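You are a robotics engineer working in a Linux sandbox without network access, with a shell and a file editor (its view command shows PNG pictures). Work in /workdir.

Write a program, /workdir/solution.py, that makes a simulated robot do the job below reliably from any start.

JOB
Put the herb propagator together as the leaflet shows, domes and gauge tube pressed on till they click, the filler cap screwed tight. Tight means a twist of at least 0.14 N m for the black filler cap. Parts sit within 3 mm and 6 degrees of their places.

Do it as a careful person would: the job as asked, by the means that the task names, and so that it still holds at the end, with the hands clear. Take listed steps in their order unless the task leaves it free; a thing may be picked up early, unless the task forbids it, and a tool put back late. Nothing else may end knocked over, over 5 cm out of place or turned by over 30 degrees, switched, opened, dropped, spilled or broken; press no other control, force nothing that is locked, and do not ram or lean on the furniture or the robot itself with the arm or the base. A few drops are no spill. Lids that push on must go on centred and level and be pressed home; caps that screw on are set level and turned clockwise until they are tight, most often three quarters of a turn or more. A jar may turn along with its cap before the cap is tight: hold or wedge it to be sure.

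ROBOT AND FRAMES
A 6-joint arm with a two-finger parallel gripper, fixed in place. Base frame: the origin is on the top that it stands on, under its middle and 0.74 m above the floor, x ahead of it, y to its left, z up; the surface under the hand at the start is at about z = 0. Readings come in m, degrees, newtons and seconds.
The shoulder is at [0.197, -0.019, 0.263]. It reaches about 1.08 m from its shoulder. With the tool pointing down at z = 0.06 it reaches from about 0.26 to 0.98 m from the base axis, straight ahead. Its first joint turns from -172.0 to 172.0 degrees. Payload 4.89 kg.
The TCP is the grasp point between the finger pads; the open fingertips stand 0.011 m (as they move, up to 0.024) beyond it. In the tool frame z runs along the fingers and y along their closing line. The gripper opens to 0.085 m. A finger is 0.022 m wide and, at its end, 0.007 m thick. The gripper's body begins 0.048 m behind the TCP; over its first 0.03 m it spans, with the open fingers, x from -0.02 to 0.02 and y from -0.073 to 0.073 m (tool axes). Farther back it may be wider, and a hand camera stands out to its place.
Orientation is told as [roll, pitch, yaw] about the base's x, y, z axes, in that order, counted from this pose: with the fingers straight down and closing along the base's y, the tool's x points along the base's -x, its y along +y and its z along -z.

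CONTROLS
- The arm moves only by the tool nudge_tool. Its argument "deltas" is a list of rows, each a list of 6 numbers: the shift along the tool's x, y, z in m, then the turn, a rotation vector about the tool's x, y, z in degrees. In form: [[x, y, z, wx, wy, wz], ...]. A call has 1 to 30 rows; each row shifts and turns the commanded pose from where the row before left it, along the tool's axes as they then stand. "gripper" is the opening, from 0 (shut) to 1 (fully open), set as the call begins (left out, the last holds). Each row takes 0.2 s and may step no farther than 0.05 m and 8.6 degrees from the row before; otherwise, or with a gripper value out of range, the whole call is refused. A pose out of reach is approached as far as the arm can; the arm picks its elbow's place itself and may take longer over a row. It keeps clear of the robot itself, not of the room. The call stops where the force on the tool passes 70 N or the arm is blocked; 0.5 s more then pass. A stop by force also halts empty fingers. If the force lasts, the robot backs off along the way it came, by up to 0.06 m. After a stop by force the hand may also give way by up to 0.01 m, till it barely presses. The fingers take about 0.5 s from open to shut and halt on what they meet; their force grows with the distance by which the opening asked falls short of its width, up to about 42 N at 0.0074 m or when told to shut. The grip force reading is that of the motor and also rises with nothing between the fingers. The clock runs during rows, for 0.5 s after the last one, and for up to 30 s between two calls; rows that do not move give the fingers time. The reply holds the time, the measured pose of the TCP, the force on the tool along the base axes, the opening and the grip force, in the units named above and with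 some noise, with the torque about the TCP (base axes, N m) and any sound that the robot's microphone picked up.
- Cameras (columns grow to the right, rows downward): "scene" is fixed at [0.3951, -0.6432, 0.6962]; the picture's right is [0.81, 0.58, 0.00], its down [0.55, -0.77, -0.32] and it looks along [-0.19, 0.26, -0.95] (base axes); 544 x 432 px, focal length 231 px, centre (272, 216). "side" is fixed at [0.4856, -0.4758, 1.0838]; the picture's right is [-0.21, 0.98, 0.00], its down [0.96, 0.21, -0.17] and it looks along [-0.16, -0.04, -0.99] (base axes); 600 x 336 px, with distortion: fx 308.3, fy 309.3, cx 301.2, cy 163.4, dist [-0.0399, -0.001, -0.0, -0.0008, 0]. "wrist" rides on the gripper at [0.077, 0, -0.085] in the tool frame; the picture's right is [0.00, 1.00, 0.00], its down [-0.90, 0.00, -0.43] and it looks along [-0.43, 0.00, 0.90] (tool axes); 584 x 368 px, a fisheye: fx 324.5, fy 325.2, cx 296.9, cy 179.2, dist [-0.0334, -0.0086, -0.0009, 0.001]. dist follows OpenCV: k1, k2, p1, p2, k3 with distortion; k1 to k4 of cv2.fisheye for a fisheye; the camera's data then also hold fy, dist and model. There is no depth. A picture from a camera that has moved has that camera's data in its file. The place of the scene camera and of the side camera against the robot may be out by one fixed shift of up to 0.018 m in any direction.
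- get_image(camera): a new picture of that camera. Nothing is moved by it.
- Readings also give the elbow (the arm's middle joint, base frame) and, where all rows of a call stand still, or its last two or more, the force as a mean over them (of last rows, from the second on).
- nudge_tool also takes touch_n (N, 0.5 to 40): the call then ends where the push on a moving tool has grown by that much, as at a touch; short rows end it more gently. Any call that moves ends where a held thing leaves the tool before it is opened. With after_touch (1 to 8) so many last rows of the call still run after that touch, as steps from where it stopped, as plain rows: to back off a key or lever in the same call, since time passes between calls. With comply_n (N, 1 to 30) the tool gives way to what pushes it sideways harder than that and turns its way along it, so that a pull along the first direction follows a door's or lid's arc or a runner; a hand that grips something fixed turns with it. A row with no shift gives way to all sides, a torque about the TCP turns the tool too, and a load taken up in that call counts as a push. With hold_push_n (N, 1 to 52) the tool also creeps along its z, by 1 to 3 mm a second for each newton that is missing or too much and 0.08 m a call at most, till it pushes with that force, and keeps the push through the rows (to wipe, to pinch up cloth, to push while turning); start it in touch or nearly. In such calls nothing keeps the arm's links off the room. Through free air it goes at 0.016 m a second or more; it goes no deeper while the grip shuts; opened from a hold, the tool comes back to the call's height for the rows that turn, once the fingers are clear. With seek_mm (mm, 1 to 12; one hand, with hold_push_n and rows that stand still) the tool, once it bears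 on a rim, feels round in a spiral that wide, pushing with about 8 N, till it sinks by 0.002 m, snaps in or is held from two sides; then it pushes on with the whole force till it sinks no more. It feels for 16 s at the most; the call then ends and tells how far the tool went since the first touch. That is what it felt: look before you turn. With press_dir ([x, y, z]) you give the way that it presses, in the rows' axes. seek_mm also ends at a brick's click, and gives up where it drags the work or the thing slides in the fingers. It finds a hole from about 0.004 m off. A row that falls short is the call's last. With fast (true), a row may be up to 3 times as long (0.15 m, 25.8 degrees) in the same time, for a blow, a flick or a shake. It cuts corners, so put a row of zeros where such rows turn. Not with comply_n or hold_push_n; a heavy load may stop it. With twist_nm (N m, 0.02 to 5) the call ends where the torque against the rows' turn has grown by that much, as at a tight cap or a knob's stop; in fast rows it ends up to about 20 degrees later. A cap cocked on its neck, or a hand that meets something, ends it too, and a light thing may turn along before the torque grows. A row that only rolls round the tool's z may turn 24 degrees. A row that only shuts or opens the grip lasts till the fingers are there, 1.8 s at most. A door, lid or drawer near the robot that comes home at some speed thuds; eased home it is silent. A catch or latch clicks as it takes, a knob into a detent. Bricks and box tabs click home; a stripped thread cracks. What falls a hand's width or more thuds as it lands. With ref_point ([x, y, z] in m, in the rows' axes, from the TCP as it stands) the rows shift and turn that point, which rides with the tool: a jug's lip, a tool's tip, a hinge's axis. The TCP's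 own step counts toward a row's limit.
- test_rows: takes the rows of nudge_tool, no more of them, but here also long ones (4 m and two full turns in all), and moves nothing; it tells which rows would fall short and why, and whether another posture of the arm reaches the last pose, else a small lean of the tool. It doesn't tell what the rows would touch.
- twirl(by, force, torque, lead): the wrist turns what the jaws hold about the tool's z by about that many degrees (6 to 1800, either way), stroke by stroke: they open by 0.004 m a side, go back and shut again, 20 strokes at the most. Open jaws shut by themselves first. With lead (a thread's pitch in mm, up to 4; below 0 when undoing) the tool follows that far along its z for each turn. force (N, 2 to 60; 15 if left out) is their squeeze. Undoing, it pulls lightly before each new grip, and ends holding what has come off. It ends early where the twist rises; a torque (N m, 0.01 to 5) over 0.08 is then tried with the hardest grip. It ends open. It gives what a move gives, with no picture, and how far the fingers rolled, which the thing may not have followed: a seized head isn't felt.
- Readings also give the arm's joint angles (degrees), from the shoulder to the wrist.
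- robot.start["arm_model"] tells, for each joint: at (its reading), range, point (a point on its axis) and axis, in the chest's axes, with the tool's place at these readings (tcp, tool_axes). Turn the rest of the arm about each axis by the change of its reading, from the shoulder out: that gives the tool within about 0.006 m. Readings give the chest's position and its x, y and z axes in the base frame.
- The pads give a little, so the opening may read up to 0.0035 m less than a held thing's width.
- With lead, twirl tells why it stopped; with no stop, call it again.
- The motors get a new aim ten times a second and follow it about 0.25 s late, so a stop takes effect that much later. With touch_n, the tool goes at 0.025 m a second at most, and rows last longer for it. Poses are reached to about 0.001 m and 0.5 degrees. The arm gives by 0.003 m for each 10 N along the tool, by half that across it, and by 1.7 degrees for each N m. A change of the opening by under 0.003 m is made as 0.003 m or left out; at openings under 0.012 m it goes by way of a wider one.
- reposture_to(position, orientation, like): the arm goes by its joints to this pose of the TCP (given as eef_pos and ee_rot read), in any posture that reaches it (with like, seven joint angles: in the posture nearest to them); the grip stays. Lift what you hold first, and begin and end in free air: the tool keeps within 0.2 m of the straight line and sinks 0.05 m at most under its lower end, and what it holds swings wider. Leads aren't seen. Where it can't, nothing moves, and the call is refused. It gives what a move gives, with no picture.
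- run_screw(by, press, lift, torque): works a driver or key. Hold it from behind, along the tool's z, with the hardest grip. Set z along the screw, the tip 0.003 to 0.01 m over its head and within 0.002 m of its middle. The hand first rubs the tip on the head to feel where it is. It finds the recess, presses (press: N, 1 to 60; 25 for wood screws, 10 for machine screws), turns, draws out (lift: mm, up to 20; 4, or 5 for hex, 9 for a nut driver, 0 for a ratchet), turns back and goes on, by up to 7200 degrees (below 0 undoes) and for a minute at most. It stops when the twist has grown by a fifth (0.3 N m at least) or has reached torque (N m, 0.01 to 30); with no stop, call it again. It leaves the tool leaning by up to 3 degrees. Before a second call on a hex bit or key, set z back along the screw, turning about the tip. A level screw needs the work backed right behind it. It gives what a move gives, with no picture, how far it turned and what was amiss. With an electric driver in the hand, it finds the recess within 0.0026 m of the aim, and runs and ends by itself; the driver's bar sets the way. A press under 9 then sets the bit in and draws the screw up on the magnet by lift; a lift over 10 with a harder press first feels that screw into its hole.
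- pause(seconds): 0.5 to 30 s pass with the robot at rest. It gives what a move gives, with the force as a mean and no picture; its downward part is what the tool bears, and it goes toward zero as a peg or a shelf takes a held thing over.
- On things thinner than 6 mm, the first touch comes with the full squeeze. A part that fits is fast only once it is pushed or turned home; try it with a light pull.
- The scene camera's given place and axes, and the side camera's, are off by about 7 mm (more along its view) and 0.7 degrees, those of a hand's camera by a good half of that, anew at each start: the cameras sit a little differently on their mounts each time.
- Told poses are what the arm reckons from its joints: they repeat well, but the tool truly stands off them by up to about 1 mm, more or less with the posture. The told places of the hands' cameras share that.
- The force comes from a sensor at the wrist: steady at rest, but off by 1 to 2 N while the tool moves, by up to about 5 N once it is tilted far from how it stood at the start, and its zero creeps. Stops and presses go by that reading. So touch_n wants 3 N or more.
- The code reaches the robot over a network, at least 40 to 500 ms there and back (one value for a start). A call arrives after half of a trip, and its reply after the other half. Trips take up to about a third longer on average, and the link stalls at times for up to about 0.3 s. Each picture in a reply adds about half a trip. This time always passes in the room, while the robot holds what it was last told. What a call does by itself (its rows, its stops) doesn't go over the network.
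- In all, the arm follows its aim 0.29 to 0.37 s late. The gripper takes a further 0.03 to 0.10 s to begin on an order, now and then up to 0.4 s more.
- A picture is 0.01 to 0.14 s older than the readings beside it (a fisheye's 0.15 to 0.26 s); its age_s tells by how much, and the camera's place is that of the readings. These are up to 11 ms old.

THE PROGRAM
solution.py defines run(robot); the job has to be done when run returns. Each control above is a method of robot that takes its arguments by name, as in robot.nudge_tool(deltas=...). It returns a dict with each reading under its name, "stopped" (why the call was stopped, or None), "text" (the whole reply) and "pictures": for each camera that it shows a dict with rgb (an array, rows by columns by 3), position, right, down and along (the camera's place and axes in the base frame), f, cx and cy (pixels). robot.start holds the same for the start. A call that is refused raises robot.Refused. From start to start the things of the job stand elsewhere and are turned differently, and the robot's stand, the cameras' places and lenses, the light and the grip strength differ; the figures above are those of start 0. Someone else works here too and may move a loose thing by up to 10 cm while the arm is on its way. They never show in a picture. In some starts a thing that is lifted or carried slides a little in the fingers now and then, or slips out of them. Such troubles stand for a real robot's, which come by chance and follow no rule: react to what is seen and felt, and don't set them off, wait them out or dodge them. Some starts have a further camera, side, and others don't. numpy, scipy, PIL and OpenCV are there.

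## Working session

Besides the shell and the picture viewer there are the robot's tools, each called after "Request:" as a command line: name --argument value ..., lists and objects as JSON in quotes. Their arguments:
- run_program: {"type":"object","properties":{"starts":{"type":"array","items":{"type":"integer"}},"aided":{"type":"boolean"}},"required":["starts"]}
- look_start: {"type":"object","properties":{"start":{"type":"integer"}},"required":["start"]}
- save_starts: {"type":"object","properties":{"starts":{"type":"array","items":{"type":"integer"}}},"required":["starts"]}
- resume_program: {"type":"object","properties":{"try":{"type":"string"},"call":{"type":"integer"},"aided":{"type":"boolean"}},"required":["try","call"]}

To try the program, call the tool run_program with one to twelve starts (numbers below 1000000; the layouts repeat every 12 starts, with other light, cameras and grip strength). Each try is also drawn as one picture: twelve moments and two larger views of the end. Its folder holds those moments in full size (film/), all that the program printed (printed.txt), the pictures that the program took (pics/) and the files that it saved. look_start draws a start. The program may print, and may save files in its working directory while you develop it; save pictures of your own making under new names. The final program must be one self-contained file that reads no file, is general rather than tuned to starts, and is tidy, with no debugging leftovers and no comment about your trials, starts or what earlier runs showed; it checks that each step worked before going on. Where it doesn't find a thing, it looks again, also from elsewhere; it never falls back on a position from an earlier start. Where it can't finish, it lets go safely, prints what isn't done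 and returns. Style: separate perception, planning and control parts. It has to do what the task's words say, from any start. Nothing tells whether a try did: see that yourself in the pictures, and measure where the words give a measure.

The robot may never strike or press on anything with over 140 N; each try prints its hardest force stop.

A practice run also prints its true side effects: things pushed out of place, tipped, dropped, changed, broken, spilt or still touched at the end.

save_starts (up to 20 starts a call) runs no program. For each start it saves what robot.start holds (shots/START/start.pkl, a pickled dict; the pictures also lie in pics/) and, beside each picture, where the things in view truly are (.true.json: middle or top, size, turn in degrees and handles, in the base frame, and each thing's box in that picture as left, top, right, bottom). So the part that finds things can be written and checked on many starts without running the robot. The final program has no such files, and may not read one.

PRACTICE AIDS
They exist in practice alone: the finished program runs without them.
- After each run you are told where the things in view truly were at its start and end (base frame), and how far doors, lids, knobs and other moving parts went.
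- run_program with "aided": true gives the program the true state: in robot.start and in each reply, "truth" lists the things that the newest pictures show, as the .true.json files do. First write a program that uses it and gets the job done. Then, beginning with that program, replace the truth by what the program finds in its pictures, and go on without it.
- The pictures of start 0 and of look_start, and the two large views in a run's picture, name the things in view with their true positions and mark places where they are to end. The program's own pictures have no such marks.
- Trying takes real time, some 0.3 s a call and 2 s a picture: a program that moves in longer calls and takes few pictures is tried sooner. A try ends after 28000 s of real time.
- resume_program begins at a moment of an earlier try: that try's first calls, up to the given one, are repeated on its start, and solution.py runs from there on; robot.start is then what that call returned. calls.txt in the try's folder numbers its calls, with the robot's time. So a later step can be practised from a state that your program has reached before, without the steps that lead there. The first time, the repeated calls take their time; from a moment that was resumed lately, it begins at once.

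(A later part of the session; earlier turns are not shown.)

Request:
run_program --starts '[84,85,86,87,88,89,90,91,92,93,94,95]'

```text
start 84: the program ran to its end; ended at 774 s after 400 calls; force stops 0; side effects: none; picture: runs/040_start84/film.png
truly, at the start (base frame, m): green herb trough middle [0.265, -0.516, 0.035], turned 87.0 degrees; felt wick bar middle [0.228, -0.814, 0.009], turned 167.0 degrees; red float middle [0.124, -0.383, 0.034], turned 24.0 degrees; cream pot deck middle [0.117, -0.559, 0.01], turned 90.0 degrees; orange basil pot middle [0.008, -0.771, 0.033], turned 15.0 degrees; yellow thyme pot middle [0.285, -0.979, 0.033], turned 28.0 degrees; blue mint pot middle [0.462, -0.504, 0.033], turned -136.0 degrees; clear dome middle [0.195, -0.145, 0.031], turned 65.0 degrees; clear dome middle [0.455, -0.356, 0.031], turned -132.0 degrees; clear dome middle [0.262, -0.253, 0.031], turned -21.0 degrees; clear gauge tube middle [0.156, -0.321, 0.013], turned 154.0 degrees; black filler cap middle [0.32, -0.159, 0.008], turned 34.0 degrees; herb propagator leaflet middle [-0.065, -0.505, 0.133], turned 92.0 degrees
truly, at the end (base frame, m): green herb trough middle [0.265, -0.516, 0.035], turned 87.0 degrees; felt wick bar middle [0.265, -0.515, 0.015], turned 87.0 degrees; red float middle [0.272, -0.382, 0.04], turned 37.0 degrees; cream pot deck middle [0.266, -0.487, 0.056], turned 87.0 degrees; orange basil pot middle [0.261, -0.587, 0.058], turned -48.0 degrees; yellow thyme pot middle [0.264, -0.516, 0.058], turned 3.0 degrees; blue mint pot middle [0.268, -0.444, 0.058], turned -154.0 degrees; clear dome middle [0.268, -0.444, 0.103], turned 33.0 degrees; clear dome middle [0.264, -0.516, 0.103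], turned -154.0 degrees; clear dome middle [0.261, -0.587, 0.103], turned -24.0 degrees; clear gauge tube middle [0.271, -0.38, 0.076], turned -92.0 degrees; black filler cap middle [0.258, -0.656, 0.065], turned 144.0 degrees; herb propagator leaflet middle [-0.065, -0.505, 0.133], turned 92.0 degrees
gauge tube: it is no longer where it was
The propagator is put together.

start 85: the program ran to its end; ended at 792 s after 383 calls; force stops 0; side effects: none; picture: runs/040_start85/film.png
truly, at the start (base frame, m): green herb trough middle [0.569, -0.219, 0.035], turned 179.0 degrees; felt wick bar middle [0.874, -0.412, 0.009], turned -84.0 degrees; red float middle [0.247, -0.036, 0.034], turned 143.0 degrees; cream pot deck middle [0.594, -0.361, 0.01], turned -9.0 degrees; orange basil pot middle [0.736, 0.019, 0.033], turned 166.0 degrees; yellow thyme pot middle [0.583, -0.036, 0.033], turned 55.0 degrees; blue mint pot middle [0.808, -0.243, 0.033], turned -23.0 degrees; clear dome middle [0.303, -0.215, 0.031], turned 91.0 degrees; clear dome middle [0.204, -0.202, 0.031], turned -34.0 degrees; clear dome middle [0.176, -0.371, 0.031], turned 80.0 degrees; clear gauge tube middle [0.342, -0.333, 0.013], turned -75.0 degrees; black filler cap middle [0.328, -0.137, 0.008], turned -74.0 degrees; herb propagator leaflet middle [0.52, -0.564, 0.133], turned -180.0 degrees
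truly, at the end (base frame, m): green herb trough middle [0.569, -0.218, 0.035], turned 179.0 degrees; felt wick bar middle [0.568, -0.218, 0.015], turned 0.0 degrees; red float middle [0.434, -0.216, 0.04], turned -156.0 degrees; cream pot deck middle [0.539, -0.217, 0.056], turned 179.0 degrees; orange basil pot middle [0.64, -0.219, 0.058], turned 157.0 degrees; yellow thyme pot middle [0.569, -0.217, 0.058], turned 40.0 degrees; blue mint pot middle [0.497, -0.217, 0.058], turned -35.0 degrees; clear dome middle [0.64, -0.219, 0.103], turned 120.0 degrees; clear dome middle [0.497, -0.217, 0.103], turned -34.0 degrees; clear dome middle [0.569, -0.217, 0.103], turned 139.0 degrees; clear gauge tube middle [0.433, -0.216, 0.076], turned 118.0 degrees; black filler cap middle [0.709, -0.219, 0.065], turned 139.0 degrees; herb propagator leaflet middle [0.52, -0.564, 0.133], turned -180.0 degrees
The propagator is put together.

start 86: the program ran to its end; ended at 670 s after 361 calls; force stops 0; side effects: none; picture: runs/040_start86/film.png
truly, at the start (base frame, m): green herb trough middle [0.145, 0.555, 0.035], turned 88.0 degrees; felt wick bar middle [-0.041, 0.275, 0.009], turned 102.0 degrees; red float middle [0.093, 0.773, 0.034], turned 158.0 degrees; cream pot deck middle [0.006, 0.531, 0.01], turned 80.0 degrees; orange basil pot middle [0.183, 0.298, 0.033], turned 104.0 degrees; yellow thyme pot middle [0.247, 0.161, 0.033], turned -100.0 degrees; blue mint pot middle [0.314, 0.408, 0.033], turned 93.0 degrees; clear dome middle [0.012, 0.804, 0.031], turned 168.0 degrees; clear dome middle [0.248, 0.696, 0.031], turned 177.0 degrees; clear dome middle [0.3, 0.601, 0.031], turned 100.0 degrees; clear gauge tube middle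 [0.092, 0.945, 0.013], turned -1.0 degrees; black filler cap middle [0.277, 0.777, 0.008], turned -114.0 degrees
truly, at the end (base frame, m): green herb trough middle [0.144, 0.554, 0.035], turned 88.0 degrees; felt wick bar middle [0.144, 0.554, 0.015], turned 88.0 degrees; red float middle [0.148, 0.688, 0.04], turned 170.0 degrees; cream pot deck middle [0.145, 0.583, 0.056], turned 88.0 degrees; orange basil pot middle [0.142, 0.483, 0.058], turned 117.0 degrees; yellow thyme pot middle [0.143, 0.555, 0.058], turned -72.0 degrees; blue mint pot middle [0.147, 0.627, 0.058], turned 121.0 degrees; clear dome middle [0.147, 0.627, 0.103], turned 151.0 degrees; clear dome middle [0.143, 0.555, 0.103], turned -171.0 degrees; clear dome middle [0.142, 0.483, 0.103], turned 99.0 degrees; clear gauge tube middle [0.149, 0.69, 0.076], turned -95.0 degrees; black filler cap middle [0.139, 0.414, 0.065], turned 65.0 degrees; herb propagator leaflet middle [-0.211, 0.619, 0.133], turned 91.0 degrees
The propagator is put together.

start 87: the program ran to its end; ended at 743 s after 403 calls; force stops 0; side effects: none; picture: runs/040_start87/film.png
truly, at the start (base frame, m): green herb trough middle [0.395, -0.462, 0.035], turned 172.0 degrees; felt wick bar middle [0.276, -0.853, 0.009], turned -163.0 degrees; red float middle [0.342, -0.167, 0.034], turned -95.0 degrees; cream pot deck middle [0.133, -0.387, 0.01], turned -83.0 degrees; orange basil pot middle [0.154, -0.707, 0.033], turned -4.0 degrees; yellow thyme pot middle [0.376, -0.715, 0.033], turned -101.0 degrees; blue mint pot middle [0.311, -0.604, 0.033], turned 123.0 degrees; clear dome middle [0.3, -0.073, 0.031], turned 144.0 degrees; clear dome middle [0.482, -0.321, 0.031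], turned -126.0 degrees; clear dome middle [0.382, -0.306, 0.031], turned 120.0 degrees; clear gauge tube middle [0.283, -0.183, 0.013], turned -6.0 degrees; black filler cap middle [0.244, -0.323, 0.008], turned 35.0 degrees
truly, at the end (base frame, m): green herb trough middle [0.395, -0.461, 0.035], turned 172.0 degrees; felt wick bar middle [0.394, -0.462, 0.015], turned -8.0 degrees; red float middle [0.261, -0.442, 0.04], turned -133.0 degrees; cream pot deck middle [0.367, -0.457, 0.056], turned 172.0 degrees; orange basil pot middle [0.467, -0.471, 0.058], turned 17.0 degrees; yellow thyme pot middle [0.396, -0.462, 0.058], turned -95.0 degrees; blue mint pot middle [0.324, -0.452, 0.058], turned 146.0 degrees; clear dome middle [0.467, -0.471, 0.103], turned 90.0 degrees; clear dome middle [0.324, -0.452, 0.103], turned -149.0 degrees; clear dome middle [0.396, -0.462, 0.103], turned 107.0 degrees; clear gauge tube middle [0.261, -0.442, 0.076], turned 111.0 degrees; black filler cap middle [0.534, -0.48, 0.065], turned -123.0 degrees; herb propagator leaflet middle [-0.064, -0.47, 0.133], turned 90.0 degrees
blue pot: it is no longer where it was
The propagator is put together.

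start 88: the program ran to its end; ended at 754 s after 398 calls; force stops 0; side effects: none; picture: runs/040_start88/film.png
truly, at the start (base frame, m): green herb trough middle [0.551, -0.137, 0.035], turned -179.0 degrees; felt wick bar middle [0.86, -0.349, 0.009], turned 143.0 degrees; red float middle [0.282, -0.131, 0.034], turned -116.0 degrees; cream pot deck middle [0.521, -0.258, 0.01], turned 179.0 degrees; orange basil pot middle [0.787, -0.177, 0.033], turned 57.0 degrees; yellow thyme pot middle [0.934, -0.074, 0.033], turned -123.0 degrees; blue mint pot middle [0.642, 0.07, 0.033], turned -4.0 degrees; clear dome middle [0.355, 0.049, 0.031], turned -123.0 degrees; clear dome middle [0.075, -0.251, 0.031], turned 74.0 degrees; clear dome middle [0.571, -0.026, 0.031], turned -86.0 degrees; clear gauge tube middle [0.162, -0.142, 0.013], turned 97.0 degrees; black filler cap middle [0.229, -0.025, 0.008], turned 28.0 degrees; herb propagator leaflet middle [0.515, -0.437, 0.133], turned 175.0 degrees
truly, at the end (base frame, m): green herb trough middle [0.552, -0.137, 0.035], turned -179.0 degrees; felt wick bar middle [0.551, -0.137, 0.015], turned -179.0 degrees; red float middle [0.416, -0.141, 0.04], turned -70.0 degrees; cream pot deck middle [0.524, -0.137, 0.056], turned -179.0 degrees; orange basil pot middle [0.625, -0.136, 0.058], turned 58.0 degrees; yellow thyme pot middle [0.553, -0.138, 0.058], turned -136.0 degrees; blue mint pot middle [0.48, -0.138, 0.058], turned -34.0 degrees; clear dome middle [0.553, -0.138, 0.103], turned -137.0 degrees; clear dome middle [0.48, -0.138, 0.103], turned 104.0 degrees; clear dome middle [0.625, -0.136, 0.103], turned -100.0 degrees; clear gauge tube middle [0.417, -0.139, 0.076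], turned 150.0 degrees; black filler cap middle [0.692, -0.135, 0.065], turned -136.0 degrees; herb propagator leaflet middle [0.515, -0.44, 0.133], turned 175.0 degrees
wick bar: it is no longer where it was
The propagator is put together.

start 89: the program ran to its end; ended at 686 s after 384 calls; force stops 0; side effects: none; picture: runs/040_start89/film.png
truly, at the start (base frame, m): green herb trough middle [0.4, -0.625, 0.035], turned 148.0 degrees; felt wick bar middle [0.058, -0.869, 0.009], turned 38.0 degrees; red float middle [0.348, -0.427, 0.034], turned -82.0 degrees; cream pot deck middle [0.127, -0.522, 0.01], turned -103.0 degrees; orange basil pot middle [0.347, -0.818, 0.033], turned -28.0 degrees; yellow thyme pot middle [0.459, -0.928, 0.033], turned 46.0 degrees; blue mint pot middle [0.247, -0.879, 0.033], turned -38.0 degrees; clear dome middle [0.146, -0.289, 0.031], turned -43.0 degrees; clear dome middle [0.446, -0.415, 0.031], turned -172.0 degrees; clear dome middle [0.429, -0.326, 0.031], turned 107.0 degrees; clear gauge tube middle [0.49, -0.135, 0.013], turned 23.0 degrees; black filler cap middle [0.237, -0.404, 0.008], turned -18.0 degrees
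truly, at the end (base frame, m): green herb trough middle [0.4, -0.625, 0.035], turned 148.0 degrees; felt wick bar middle [0.4, -0.624, 0.015], turned 148.0 degrees; red float middle [0.286, -0.553, 0.04], turned -37.0 degrees; cream pot deck middle [0.376, -0.609, 0.056], turned 148.0 degrees; orange basil pot middle [0.461, -0.663, 0.058], turned -14.0 degrees; yellow thyme pot middle [0.4, -0.625, 0.058], turned 45.0 degrees; blue mint pot middle [0.34, -0.587, 0.058], turned -24.0 degrees; clear dome middle [0.34, -0.587, 0.103], turned -15.0 degrees; clear dome middle [0.461, -0.663, 0.103], turned -174.0 degrees; clear dome middle [0.4, -0.625, 0.103], turned 90.0 degrees; clear gauge tube middle [0.286, -0.553, 0.076], turned -78.0 degrees; black filler cap middle [0.519, -0.699, 0.065], turned -168.0 degrees; herb propagator leaflet middle [-0.063, -0.483, 0.133], turned 89.0 degrees
filler cap: it is no longer where it was
The propagator is put together.

start 90: the program ran to its end; ended at 865 s after 455 calls; force stops 0; side effects: none; picture: runs/040_start90/film.png
truly, at the start (base frame, m): green herb trough middle [0.548, -0.108, 0.035], turned -152.0 degrees; felt wick bar middle [0.778, -0.499, 0.009], turned 82.0 degrees; red float middle [0.3, -0.383, 0.034], turned -127.0 degrees; cream pot deck middle [0.572, -0.34, 0.01], turned -170.0 degrees; orange basil pot middle [0.921, -0.357, 0.033], turned 12.0 degrees; yellow thyme pot middle [0.778, -0.105, 0.033], turned 14.0 degrees; blue mint pot middle [0.897, -0.206, 0.033], turned 112.0 degrees; clear dome middle [0.284, -0.104, 0.031], turned 15.0 degrees; clear dome middle [0.24, -0.297, 0.031], turned -153.0 degrees; clear dome middle [0.142, -0.276, 0.031], turned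 -44.0 degrees; clear gauge tube middle [0.38, -0.301, 0.013], turned 74.0 degrees; black filler cap middle [0.201, -0.122, 0.008], turned -73.0 degrees
truly, at the end (base frame, m): green herb trough middle [0.548, -0.108, 0.035], turned -152.0 degrees; felt wick bar middle [0.549, -0.108, 0.015], turned -152.0 degrees; red float middle [0.428, -0.171, 0.04], turned -115.0 degrees; cream pot deck middle [0.523, -0.121, 0.056], turned -152.0 degrees; orange basil pot middle [0.613, -0.074, 0.058], turned 24.0 degrees; yellow thyme pot middle [0.548, -0.107, 0.058], turned -3.0 degrees; blue mint pot middle [0.484, -0.141, 0.058], turned 110.0 degrees; clear dome middle [0.613, -0.074, 0.103], turned 28.0 degrees; clear dome middle [0.548, -0.107, 0.103], turned -113.0 degrees; clear dome middle [0.484, -0.141, 0.103], turned 29.0 degrees; clear gauge tube middle [0.428, -0.17, 0.076], turned 101.0 degrees; black filler cap middle [0.671, -0.042, 0.065], turned 121.0 degrees; herb propagator leaflet middle [0.52, -0.563, 0.133], turned -180.0 degrees
pot deck: it is no longer where it was
dome of the yellow pot: it met something above its seat
The propagator is put together.

start 91: the program ran to its end; ended at 837 s after 449 calls; force stops 0; side effects: none; picture: runs/040_start91/film.png
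truly, at the start (base frame, m): green herb trough middle [0.259, -0.523, 0.035], turned 91.0 degrees; felt wick bar middle [0.053, -0.847, 0.009], turned -61.0 degrees; red float middle [0.199, -0.295, 0.034], turned -106.0 degrees; cream pot deck middle [0.139, -0.52, 0.01], turned 90.0 degrees; orange basil pot middle [0.368, -0.585, 0.033], turned 84.0 degrees; yellow thyme pot middle [0.168, -0.86, 0.033], turned 111.0 degrees; blue mint pot middle [0.418, -0.851, 0.033], turned -3.0 degrees; clear dome middle [0.292, -0.247, 0.031], turned -136.0 degrees; clear dome middle [0.184, -0.171, 0.031], turned 118.0 degrees; clear dome middle [0.436, -0.393, 0.031], turned -146.0 degrees; clear gauge tube middle [0.524, -0.407, 0.013], turned -104.0 degrees; black filler cap middle [0.109, -0.306, 0.008], turned 169.0 degrees
truly, at the end (base frame, m): green herb trough middle [0.259, -0.523, 0.035], turned 91.0 degrees; felt wick bar middle [0.259, -0.523, 0.015], turned -89.0 degrees; red float middle [0.256, -0.388, 0.04], turned -105.0 degrees; cream pot deck middle [0.258, -0.496, 0.056], turned 91.0 degrees; orange basil pot middle [0.26, -0.597, 0.058], turned 26.0 degrees; yellow thyme pot middle [0.258, -0.524, 0.058], turned 108.0 degrees; blue mint pot middle [0.257, -0.453, 0.058], turned -16.0 degrees; clear dome middle [0.258, -0.524, 0.103], turned -150.0 degrees; clear dome middle [0.257, -0.453, 0.103], turned -120.0 degrees; clear dome middle [0.26, -0.597, 0.103], turned -173.0 degrees; clear gauge tube middle [0.256, -0.389, 0.076], turned 107.0 degrees; black filler cap middle [0.262, -0.663, 0.065], turned -6.0 degrees; herb propagator leaflet middle [-0.048, -0.51, 0.133], turned 96.0 degrees
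wick bar: the arm stopped on its way (stopped in row 10: the held thing left the tool; the commanded pose is now the measured one)
wick bar: the arm stopped on its way (stopped in row 6: the held thing left the tool; the commanded pose is now the measured one)
dome of the blue pot: there is no clear way to it
The propagator is put together.

start 92: the program ran to its end; ended at 1071 s after 512 calls; force stops 0; side effects: none; picture: runs/040_start92/film.png
truly, at the start (base frame, m): green herb trough middle [0.215, -0.536, 0.035], turned 136.0 degrees; felt wick bar middle [0.359, -0.844, 0.009], turned 98.0 degrees; red float middle [0.198, -0.279, 0.034], turned 39.0 degrees; cream pot deck middle [0.102, -0.605, 0.01], turned 129.0 degrees; orange basil pot middle [0.415, -0.456, 0.033], turned -106.0 degrees; yellow thyme pot middle [0.414, -0.723, 0.033], turned -28.0 degrees; blue mint pot middle [0.499, -0.606, 0.033], turned 159.0 degrees; clear dome middle [-0.142, -0.274, 0.031], turned -43.0 degrees; clear dome middle [0.038, -0.346, 0.031], turned -152.0 degrees; clear dome middle [0.296, -0.391, 0.031], turned -135.0 degrees; clear gauge tube middle [-0.053, -0.461, 0.013], turned -92.0 degrees; black filler cap middle [-0.047, -0.316, 0.008], turned 166.0 degrees
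truly, at the end (base frame, m): green herb trough middle [0.216, -0.535, 0.035], turned 137.0 degrees; felt wick bar middle [0.215, -0.534, 0.015], turned 137.0 degrees; red float middle [0.117, -0.443, 0.04], turned 86.0 degrees; cream pot deck middle [0.195, -0.516, 0.056], turned 137.0 degrees; orange basil pot middle [0.268, -0.586, 0.058], turned -136.0 degrees; yellow thyme pot middle [0.216, -0.535, 0.058], turned -42.0 degrees; blue mint pot middle [0.162, -0.486, 0.058], turned 127.0 degrees; clear dome middle [-0.142, -0.274, 0.031], turned -43.0 degrees; clear dome middle [0.067, -0.236, 0.027], turned 65.0 degrees; clear dome middle [0.268, -0.586, 0.103], turned -150.0 degrees; clear gauge tube middle [0.117, -0.442, 0.076], turned 9.0 degrees; black filler cap middle [0.318, -0.631, 0.065], turned 93.0 degrees
dome of the yellow pot: the arm stopped on its way (stopped in row 6: the held thing left the tool; the commanded pose is now the measured one)
dome of the yellow pot: it cannot be gripped where it lies
dome of the yellow pot: it cannot be gripped where it lies
dome of the yellow pot: it cannot be gripped where it lies
dome of the yellow pot: it cannot be gripped where it lies
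dome of the yellow pot: it cannot be gripped where it lies
dome of the yellow pot: it cannot be gripped where it lies
dome of the yellow pot: it cannot be gripped where it lies
dome of the yellow pot: it cannot be gripped where it lies
dome of the yellow pot: it cannot be gripped where it lies
Stopped: the dome of the yellow pot could not be fitted. Not done: dome of the yellow pot, dome of the blue pot.

start 93: the program ran to its end; ended at 628 s after 368 calls; force stops 0; side effects: none; picture: runs/040_start93/film.png
truly, at the start (base frame, m): green herb trough middle [0.285, -0.52, 0.035], turned 90.0 degrees; felt wick bar middle [0.048, -0.813, 0.009], turned -167.0 degrees; red float middle [0.173, -0.3, 0.034], turned -130.0 degrees; cream pot deck middle [0.163, -0.594, 0.01], turned 91.0 degrees; orange basil pot middle [0.425, -0.513, 0.033], turned 91.0 degrees; yellow thyme pot middle [0.44, -0.632, 0.033], turned -140.0 degrees; blue mint pot middle [0.288, -0.762, 0.033], turned -110.0 degrees; clear dome middle [0.424, -0.278, 0.031], turned 111.0 degrees; clear dome middle [0.143, -0.386, 0.031], turned -14.0 degrees; clear dome middle [0.403, -0.382, 0.031], turned -104.0 degrees; clear gauge tube middle [0.257, -0.06, 0.013], turned 94.0 degrees; black filler cap middle [0.303, -0.227, 0.008], turned 175.0 degrees; herb propagator leaflet middle [-0.064, -0.52, 0.133], turned 90.0 degrees
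truly, at the end (base frame, m): green herb trough middle [0.285, -0.52, 0.035], turned 90.0 degrees; felt wick bar middle [0.285, -0.521, 0.015], turned -90.0 degrees; red float middle [0.286, -0.384, 0.04], turned -130.0 degrees; cream pot deck middle [0.286, -0.49, 0.056], turned 90.0 degrees; orange basil pot middle [0.286, -0.592, 0.058], turned 75.0 degrees; yellow thyme pot middle [0.286, -0.52, 0.058], turned -140.0 degrees; blue mint pot middle [0.285, -0.447, 0.058], turned -95.0 degrees; clear dome middle [0.286, -0.592, 0.103], turned 96.0 degrees; clear dome middle [0.285, -0.447, 0.103], turned 16.0 degrees; clear dome middle [0.286, -0.52, 0.103], turned -118.0 degrees; clear gauge tube middle [0.286, -0.384, 0.076], turned 92.0 degrees; black filler cap middle [0.284, -0.66, 0.065], turned -19.0 degrees; herb propagator leaflet middle [-0.064, -0.52, 0.133], turned 90.0 degrees
The propagator is put together.

start 94: the program ran to its end; ended at 663 s after 381 calls; force stops 0; side effects: none; picture: runs/040_start94/film.png
truly, at the start (base frame, m): green herb trough middle [0.385, -0.563, 0.035], turned 20.0 degrees; felt wick bar middle [0.154, -0.771, 0.009], turned 86.0 degrees; red float middle [0.242, -0.28, 0.034], turned -169.0 degrees; cream pot deck middle [0.143, -0.459, 0.01], turned 89.0 degrees; orange basil pot middle [0.282, -0.732, 0.033], turned 152.0 degrees; yellow thyme pot middle [0.32, -0.873, 0.033], turned 3.0 degrees; blue mint pot middle [0.41, -0.753, 0.033], turned -2.0 degrees; clear dome middle [0.199, -0.123, 0.031], turned -135.0 degrees; clear dome middle [0.437, -0.398, 0.031], turned -164.0 degrees; clear dome middle [0.413, -0.083, 0.031], turned 77.0 degrees; clear gauge tube middle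 [0.362, -0.288, 0.013], turned 179.0 degrees; black filler cap middle [0.288, -0.374, 0.008], turned -149.0 degrees; herb propagator leaflet middle [-0.025, -0.464, 0.133], turned 89.0 degrees
truly, at the end (base frame, m): green herb trough middle [0.385, -0.562, 0.035], turned 20.0 degrees; felt wick bar middle [0.385, -0.562, 0.015], turned 20.0 degrees; red float middle [0.512, -0.516, 0.04], turned -174.0 degrees; cream pot deck middle [0.411, -0.553, 0.056], turned 19.0 degrees; orange basil pot middle [0.316, -0.587, 0.058], turned 157.0 degrees; yellow thyme pot middle [0.385, -0.563, 0.058], turned 8.0 degrees; blue mint pot middle [0.452, -0.539, 0.058], turned 3.0 degrees; clear dome middle [0.385, -0.563, 0.103], turned -115.0 degrees; clear dome middle [0.316, -0.587, 0.103], turned 172.0 degrees; clear dome middle [0.452, -0.539, 0.103], turned 34.0 degrees; clear gauge tube middle [0.512, -0.517, 0.076], turned 109.0 degrees; black filler cap middle [0.253, -0.609, 0.065], turned 25.0 degrees
pot deck: it is no longer where it was
The propagator is put together.

start 95: the program ran to its end; ended at 778 s after 375 calls; force stops 0; side effects: none; picture: runs/040_start95/film.png
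truly, at the start (base frame, m): green herb trough middle [0.324, -0.514, 0.035], turned 91.0 degrees; felt wick bar middle [0.046, -0.821, 0.009], turned 180.0 degrees; red float middle [0.413, -0.26, 0.034], turned 14.0 degrees; cream pot deck middle [0.194, -0.532, 0.01], turned 97.0 degrees; orange basil pot middle [0.507, -0.641, 0.033], turned 24.0 degrees; yellow thyme pot middle [0.416, -0.827, 0.033], turned -127.0 degrees; blue mint pot middle [0.243, -0.759, 0.033], turned -128.0 degrees; clear dome middle [0.344, -0.223, 0.031], turned -3.0 degrees; clear dome middle [0.239, -0.294, 0.031], turned -88.0 degrees; clear dome middle [0.337, -0.133, 0.031], turned 143.0 degrees; clear gauge tube middle [0.178, -0.161, 0.013], turned 62.0 degrees; black filler cap middle [0.164, -0.282, 0.008], turned 48.0 degrees; herb propagator leaflet middle [-0.061, -0.471, 0.133], turned 92.0 degrees
truly, at the end (base frame, m): green herb trough middle [0.324, -0.514, 0.035], turned 91.0 degrees; felt wick bar middle [0.324, -0.515, 0.015], turned -88.0 degrees; red float middle [0.321, -0.379, 0.04], turned -15.0 degrees; cream pot deck middle [0.323, -0.485, 0.056], turned 91.0 degrees; orange basil pot middle [0.325, -0.586, 0.058], turned 10.0 degrees; yellow thyme pot middle [0.323, -0.514, 0.058], turned -125.0 degrees; blue mint pot middle [0.322, -0.442, 0.058], turned -111.0 degrees; clear dome middle [0.323, -0.514, 0.103], turned -16.0 degrees; clear dome middle [0.325, -0.586, 0.103], turned -86.0 degrees; clear dome middle [0.322, -0.442, 0.103], turned 114.0 degrees; clear gauge tube middle [0.32, -0.379, 0.076], turned 138.0 degrees; black filler cap middle [0.327, -0.654, 0.065], turned -100.0 degrees; herb propagator leaflet middle [-0.061, -0.471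, 0.133], turned 92.0 degrees
The propagator is put together.
```

```bash
cd /workdir; ls runs/040_start92 runs/040_start92/pics | tail -30; tail -12 runs/040_start92/calls.txt | cut -c1-220; cp -r src dev/src_040
```

```text
516_wrist.json
516_wrist.png
519_wrist.json
519_wrist.png
523_wrist.json
523_wrist.png
526_wrist.json
526_wrist.png
529_wrist.json
529_wrist.png
532_wrist.json
532_wrist.png
536_wrist.json
536_wrist.png
541_wrist.json
541_wrist.png
544_wrist.json
544_wrist.png
547_wrist.json
547_wrist.png
550_wrist.json
550_wrist.png
553_wrist.json
553_wrist.png
557_wrist.json
557_wrist.png
560_wrist.json
560_wrist.png
564_wrist.json
564_wrist.png
501 1043.9 s get_image
502 1050.4 s nudge_tool
503 1050.9 s test_rows
504 1055.1 s nudge_tool
505 1055.5 s get_image
506 1056.8 s test_rows
507 1060.3 s nudge_tool
508 1060.8 s get_image
509 1062.2 s test_rows
510 1064.0 s nudge_tool
511 1064.5 s get_image
512 1071.0 s nudge_tool
```

View /workdir/runs/040_start92/film.png

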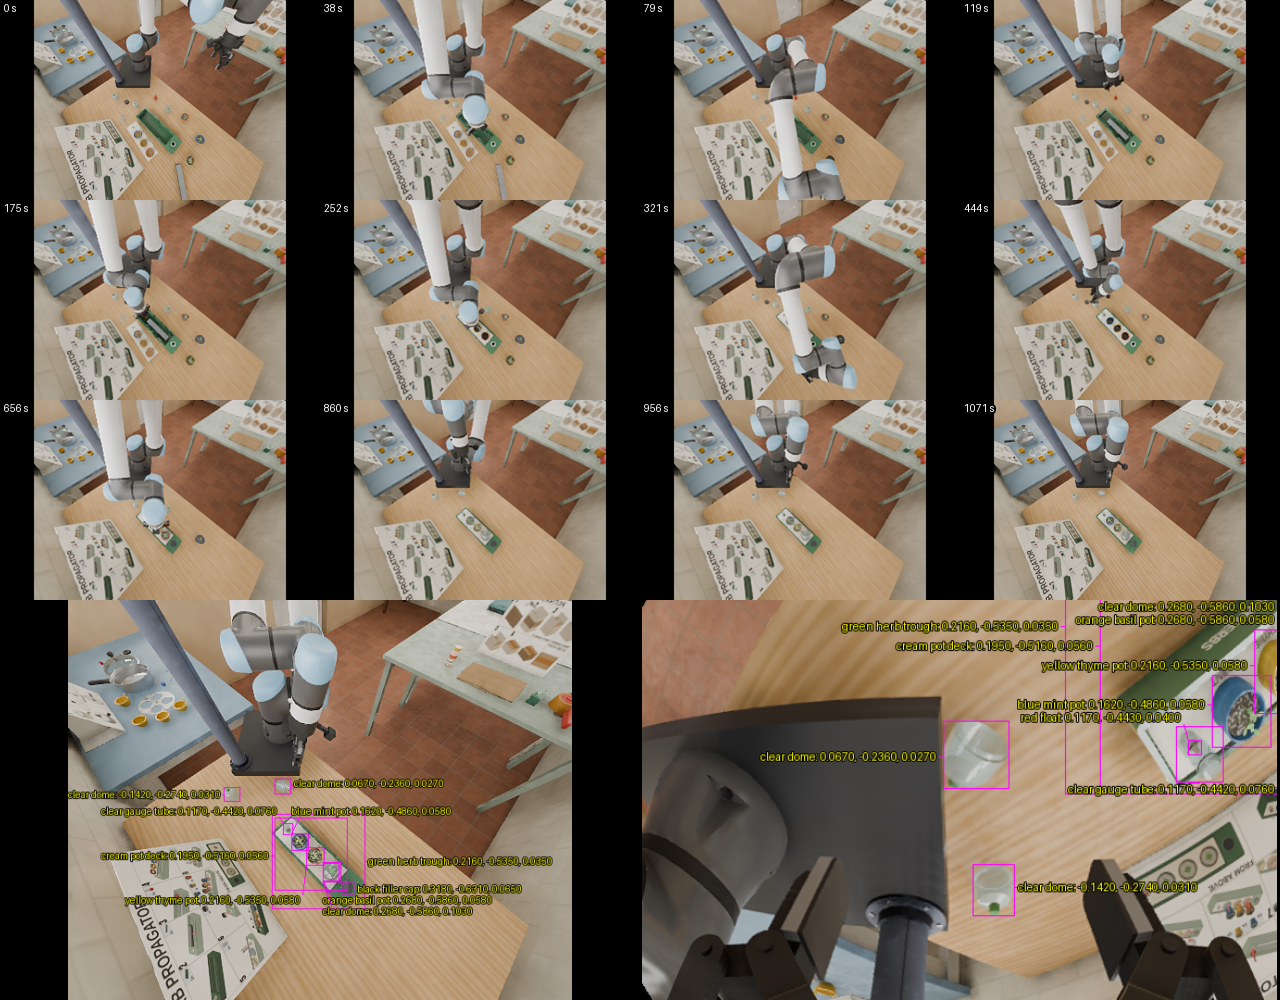

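```bash
cd /workdir; for s in 0 1 2 3 5 6 7 9; do echo "=== $s"; grep -E '^!!!|^==|DROP' runs/039_start$s/log.txt | cut -c1-130 | awk '{ if ($0==p) {n++} else { if (n) print "      (x" n+1 ")"; print; n=0 } p=$0 }' | grep -v dropped | awk '/^==/{if(bad)printf "%s",buf; buf=""; bad=0} {buf=buf $0 "\n"} /FAILED/{bad=1} END{if(bad)printf "%s",buf}'; done; cat dev/sec.sh dev/ov.py dev/raw.py dev/mkresume.py dev/exp.py
```

```text
=== 0
== float call 98
  DROP float tilt33 (192.3 -395.7 91.7 | h4.4 lean33.4) call 112
!!! LANDED float off99 z15 tilt 90
!!! float: the hand met something
      (x2)
!!! float: the arm stopped on its way (stopped in row 5: the held thing left the tool; the commanded pose is now the measured one)
!!! float: the fingers did not close on it
!!! FAILED float
== dome of the yellow pot call 646
  DROP dome of the yellow pot tilt3 (270.1 -422.4 116.9 | h-1.7 lean2.3) call 660
!!! LANDED dome of the yellow pot off6 z108 tilt 29
!!! dome of the yellow pot: it is not to be seen
!!! dome of the yellow pot: lost
      (x3)
!!! FAILED dome of the yellow pot
=== 1
== float call 90
  DROP float tilt23 (293.5 -130.9 105.5 | h21.8 lean22.4) call 104
!!! LANDED float off96 z10 tilt 103
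!!! float: it is no longer where it was
      (x4)
!!! FAILED float
== pot deck call 142
  DROP pot deck tilt9 (581.0 -319.7 93.4 | h-55.6 lean8.4) call 157
!!! LANDED pot deck off11 z48 tilt 17
!!! pot deck: it is not to be seen
!!! pot deck: lost
      (x3)
!!! FAILED pot deck
!!! Stopped: the pot deck could not be fitted. Not done: pot deck, gauge tube, filler cap, orange pot, yellow pot, blue pot, dome 
=== 2
== wick bar call 25
  DROP wick bar tilt8 (92.7 502.1 95.9 | h90.8 lean7.6) call 39
!!! LANDED wick bar off22 z17 tilt 90
!!! wick bar: it is no longer where it was
!!! wick bar: it cannot be gripped where it lies
      (x3)
!!! FAILED wick bar
== pot deck call 103
  DROP pot deck tilt3 (45.5 551.1 91.0 | h81.6 lean3.1) call 117
!!! LANDED pot deck off18 z25 tilt 23
!!! pot deck: it is not to be seen
!!! pot deck: lost
      (x3)
!!! FAILED pot deck
!!! Stopped: the pot deck could not be fitted. Not done: pot deck, gauge tube, filler cap, orange pot, yellow pot, blue pot, dome 
=== 3
== pot deck call 111
  DROP pot deck tilt5 (316.9 -451.6 103.3 | h-167.1 lean5.1) call 125
!!! LANDED pot deck off1 z66 tilt 0
!!! pot deck: it is not to be seen
!!! pot deck: lost
      (x3)
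!!! FAILED pot deck
!!! Stopped: the pot deck could not be fitted. Not done: pot deck, gauge tube, filler cap, orange pot, yellow pot, blue pot, dome 
=== 5
== float call 72
  DROP float tilt19 (297.4 -524.9 87.0 | h31.3 lean18.8) call 86
!!! LANDED float off41 z42 tilt 14
!!! float: it is not to be seen
!!! float: lost
      (x3)
!!! FAILED float
== pot deck call 162
  DROP pot deck tilt6 (335.2 -606.2 102.5 | h164.6 lean6.3) call 176
!!! LANDED pot deck off27 z66 tilt 0
!!! pot deck: it is not to be seen
!!! pot deck: lost
      (x3)
!!! FAILED pot deck
!!! Stopped: the pot deck could not be fitted. Not done: pot deck, gauge tube, filler cap, orange pot, yellow pot, blue pot, dome 
=== 6
== filler cap call 270
  DROP filler cap tilt24 (431.8 -185.4 122.9 | h15.7 lean23.5) call 285
!!! LANDED filler cap off381 z18 tilt 90
!!! filler cap: it is not to be seen
!!! filler cap: lost
      (x3)
!!! FAILED filler cap
== dome of the yellow pot call 601
  DROP dome of the yellow pot tilt5 (312.1 -284.3 95.2 | h10.6 lean5.6) call 615
!!! LANDED dome of the yellow pot off49 z27 tilt 92
!!! dome of the yellow pot: there is no clear way to it
      (x4)
!!! FAILED dome of the yellow pot
=== 7
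== wick bar call 25
  DROP wick bar tilt8 (325.2 -484.5 85.4 | h-70.7 lean8.1) call 56
!!! LANDED wick bar off1 z64 tilt 4
!!! wick bar: it is not to be seen
!!! wick bar: lost
      (x3)
!!! FAILED wick bar
== pot deck call 239
  DROP pot deck tilt5 (140.4 -519.1 85.0 | h89.1 lean4.9) call 253
!!! LANDED pot deck off3 z10 tilt 0
!!! pot deck: it is no longer where it was
!!! pot deck: it does not go into its seat
      (x3)
!!! FAILED pot deck
!!! Stopped: the pot deck could not be fitted. Not done: pot deck, gauge tube, filler cap, orange pot, yellow pot, blue pot, dome 
=== 9
== float call 115
  DROP float tilt1 (234.6 -356.4 89.9 | h-0.0 lean1.1) call 129
!!! LANDED float off73 z10 tilt 103
!!! float: it is no longer where it was
!!! float: it cannot be gripped where it lies
      (x2)
!!! float: it is no longer where it was
!!! FAILED float
== orange pot call 389
  DROP orange pot tilt18 (381.4 -540.5 87.9 | h-5.1 lean18.0) call 403
!!! LANDED orange pot off51 z25 tilt 76
!!! orange pot: it cannot be gripped where it lies
      (x4)
!!! FAILED orange pot
== blue pot call 476
  DROP blue pot tilt25 (284.1 -538.6 123.3 | h8.7 lean25.2) call 490
!!! LANDED blue pot off57 z83 tilt 100
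!!! blue pot: it is not to be seen
!!! blue pot: lost
      (x3)
!!! FAILED blue pot
== dome of the orange pot call 565
  DROP dome of the orange pot tilt26 (172.0 -429.8 128.1 | h5.2 lean21.7) call 579
!!! LANDED dome of the orange pot off1 z31 tilt 0
!!! dome of the orange pot: it does not click
      (x2)
!!! dome of the orange pot: it met nothing to bear on
      (x2)
!!! FAILED dome of the orange pot
#!/bin/bash
awk -v p="== $2" 'index($0,"==")==1{on=index($0,p)==1} on' /workdir/runs/$1/log.txt | sed -e 's/stop: row [0-9]*: touch by as much as was asked; the co | heard/T/' -e 's/dome of the/dome/' -e 's/  */ /g' -e 's/ real[0-9]*//' | cut -c1-140
# ov.py run n[:name,...] ... -> dev/a.png montage with overlays
import sys; exec(open('/workdir/dev/lib.py').read())
run=sys.argv[1]; ims=[]
for a in sys.argv[2:]:
    n,_,names=a.partition(':'); v,sc,T,d=state(run,int(n))
    th=[t for t in sc.others() if names and any(k in t.name for k in names.split(','))]
    im=overlay(v,th,sc.others(),sc=2 if len(sys.argv)<5 else 1)
    cv2.putText(im,n,(5,20),0,0.7,(0,0,255),2); ims.append(im)
per=1 if len(ims)<3 else 2
while len(ims)%per: ims.append(0*ims[0])
cv2.imwrite('/workdir/dev/a.png',np.vstack([np.hstack(ims[i:i+per]) for i in range(0,len(ims),per)]))
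# raw.py run:n:name[:zoom] ... -> raw crops round the TRUE place of a thing (gamma lifted) -> dev/a.png
import sys; exec(open('/workdir/dev/lib.py').read())
tiles=[]
for a in sys.argv[1:]:
    r,n,name,*z=a.split(':'); z=float(z[0]) if z else 3; v,sc,T,d=state(r,int(n))
    c=[t['centre'] for t in d['truth'] if name in t['name']] or [t.middle for t in sc.others() if name in t.name]; c=min(c,key=lambda p:np.linalg.norm(p-d['tool'][:3,3]))
    im=cv2.resize(v.picture['rgb'][:,:,::-1],None,fx=z,fy=z,interpolation=cv2.INTER_CUBIC); im=np.uint8(255*(im/255.)**0.6)
    c=(v.project(np.array(c))*z).astype(int); x=np.clip(c[0]-170,0,im.shape[1]-340); y=np.clip(c[1]-140,0,im.shape[0]-280)
    t=im[y:y+280,x:x+340].copy(); cv2.putText(t,a,(3,14),0,.45,(0,0,255),1); tiles.append(t)
per=min(4,len(tiles))
while len(tiles)%per: tiles.append(0*tiles[0])
cv2.imwrite('/workdir/dev/a.png',np.vstack([np.hstack(tiles[i:i+per]) for i in range(0,len(tiles),per)]))
# mkresume.py run look  -> dev/state.py : embeds the logged state; defines restore(robot)->Job
import sys,pickle,base64,zlib
d=pickle.load(open(f'/workdir/runs/{sys.argv[1]}/v{int(sys.argv[2]):03d}.pkl','rb')); d={k:d[k] for k in('things','mount','load','width')}
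open('/workdir/dev/state.py','w').write(f'''
import base64
STATE=pickle.loads(base64.b64decode({base64.b64encode(pickle.dumps(d))!r}))
def restore(robot):
    job=Job(robot); job.scene.mount=STATE['mount']; T={{t.name:t for t in job.scene.things}}
    for n,s,p,a in STATE['things']:
        if n not in T: T[n]=Thing(n,SHAPES[s]); job.scene.things.append(T[n])
        T[n].pose=p
        if a: job.scene.assembly[T[n]]={{s.part.name:s.base for s in job.steps}}.get(n)
    if STATE['load']: job.load=Load(T[STATE['load'][0]],STATE['load'][1],STATE['width']); DBG['grasped']=job.load.in_tool
    job.T=T; job.S={{s.part.name:s for s in job.steps}}
    return job
''')
ATTEMPTS=4
def run(robot):
    job=restore(robot); step=job.steps[0]; arm=job.arm; w=step.part
    job.scene.plans.update(v.plan for v in job.look_round(job.trough.middle))
    job.fallen.add(w)
    job.find(w); job.right_wick(w); job.find(w)
    if lean(w.pose)>10: return
    # lay it on its side
    pose=WICK.resting(turn(z=20)@turn(x=72),.43,-.15)
    job.take(w,job.seat(step))
    for a in range(0,360,30):
        pose=shift(z=.035)@WICK.resting(turn(z=a)@turn(x=75),.43,-.15)
        if job.carry_to(job.site(w,pose,leaving=True),0.0): break
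    arm.set_fingers(.04); job.let_go(); job.look()
    job.install(step)
```

```bash
cd /workdir; for a in "0 dome of the yellow" "1 pot deck" "2 wick" "2 pot deck" "3 pot deck" "5 float" "5 pot deck" "6 dome of the yellow" "7 wick" "9 orange" "9 blue" "9 float" "1 float"; do s=${a%% *}; p=${a#* }; echo -n "$s $p: "; dev/sec.sh 039_start$s "$p" | awk '/LANDED/{on=1} on&&/^ look/{printf "%s ", $2; n++; if(n>5)exit}'; echo; done
```

```text
0 dome of the yellow: 156 157 158 159 160 161 
1 pot deck: 41 42 43 44 45 46 
2 wick: 13 14 15 16 17 
2 pot deck: 33 34 35 36 37 38 
3 pot deck: 36 37 38 39 40 41 
5 float: 24 25 26 27 28 29 
5 pot deck: 52 53 54 55 56 57 
6 dome of the yellow: 142 143 144 145 
7 wick: 17 18 19 20 21 22 
9 orange: 96 97 98 99 100 101 
9 blue: 117 118 119 120 121 122 
9 float: 34 35 36 37 38 39 
1 float: 28 29 30 31 32 33 
```

```bash
cd /workdir; python3 dev/raw.py 039_start0:156:dome:1.5 039_start1:41:deck:0.8 039_start2:13:wick:1 039_start2:33:deck:0.8 039_start3:36:deck:0.8 039_start5:24:float:2 039_start5:52:deck:0.8 039_start6:142:dome:1.5 039_start7:17:wick:0.9 039_start9:96:orange:1.5 039_start9:117:blue:1.5 039_start9:34:float:1.5
```

```text
(no output)
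```

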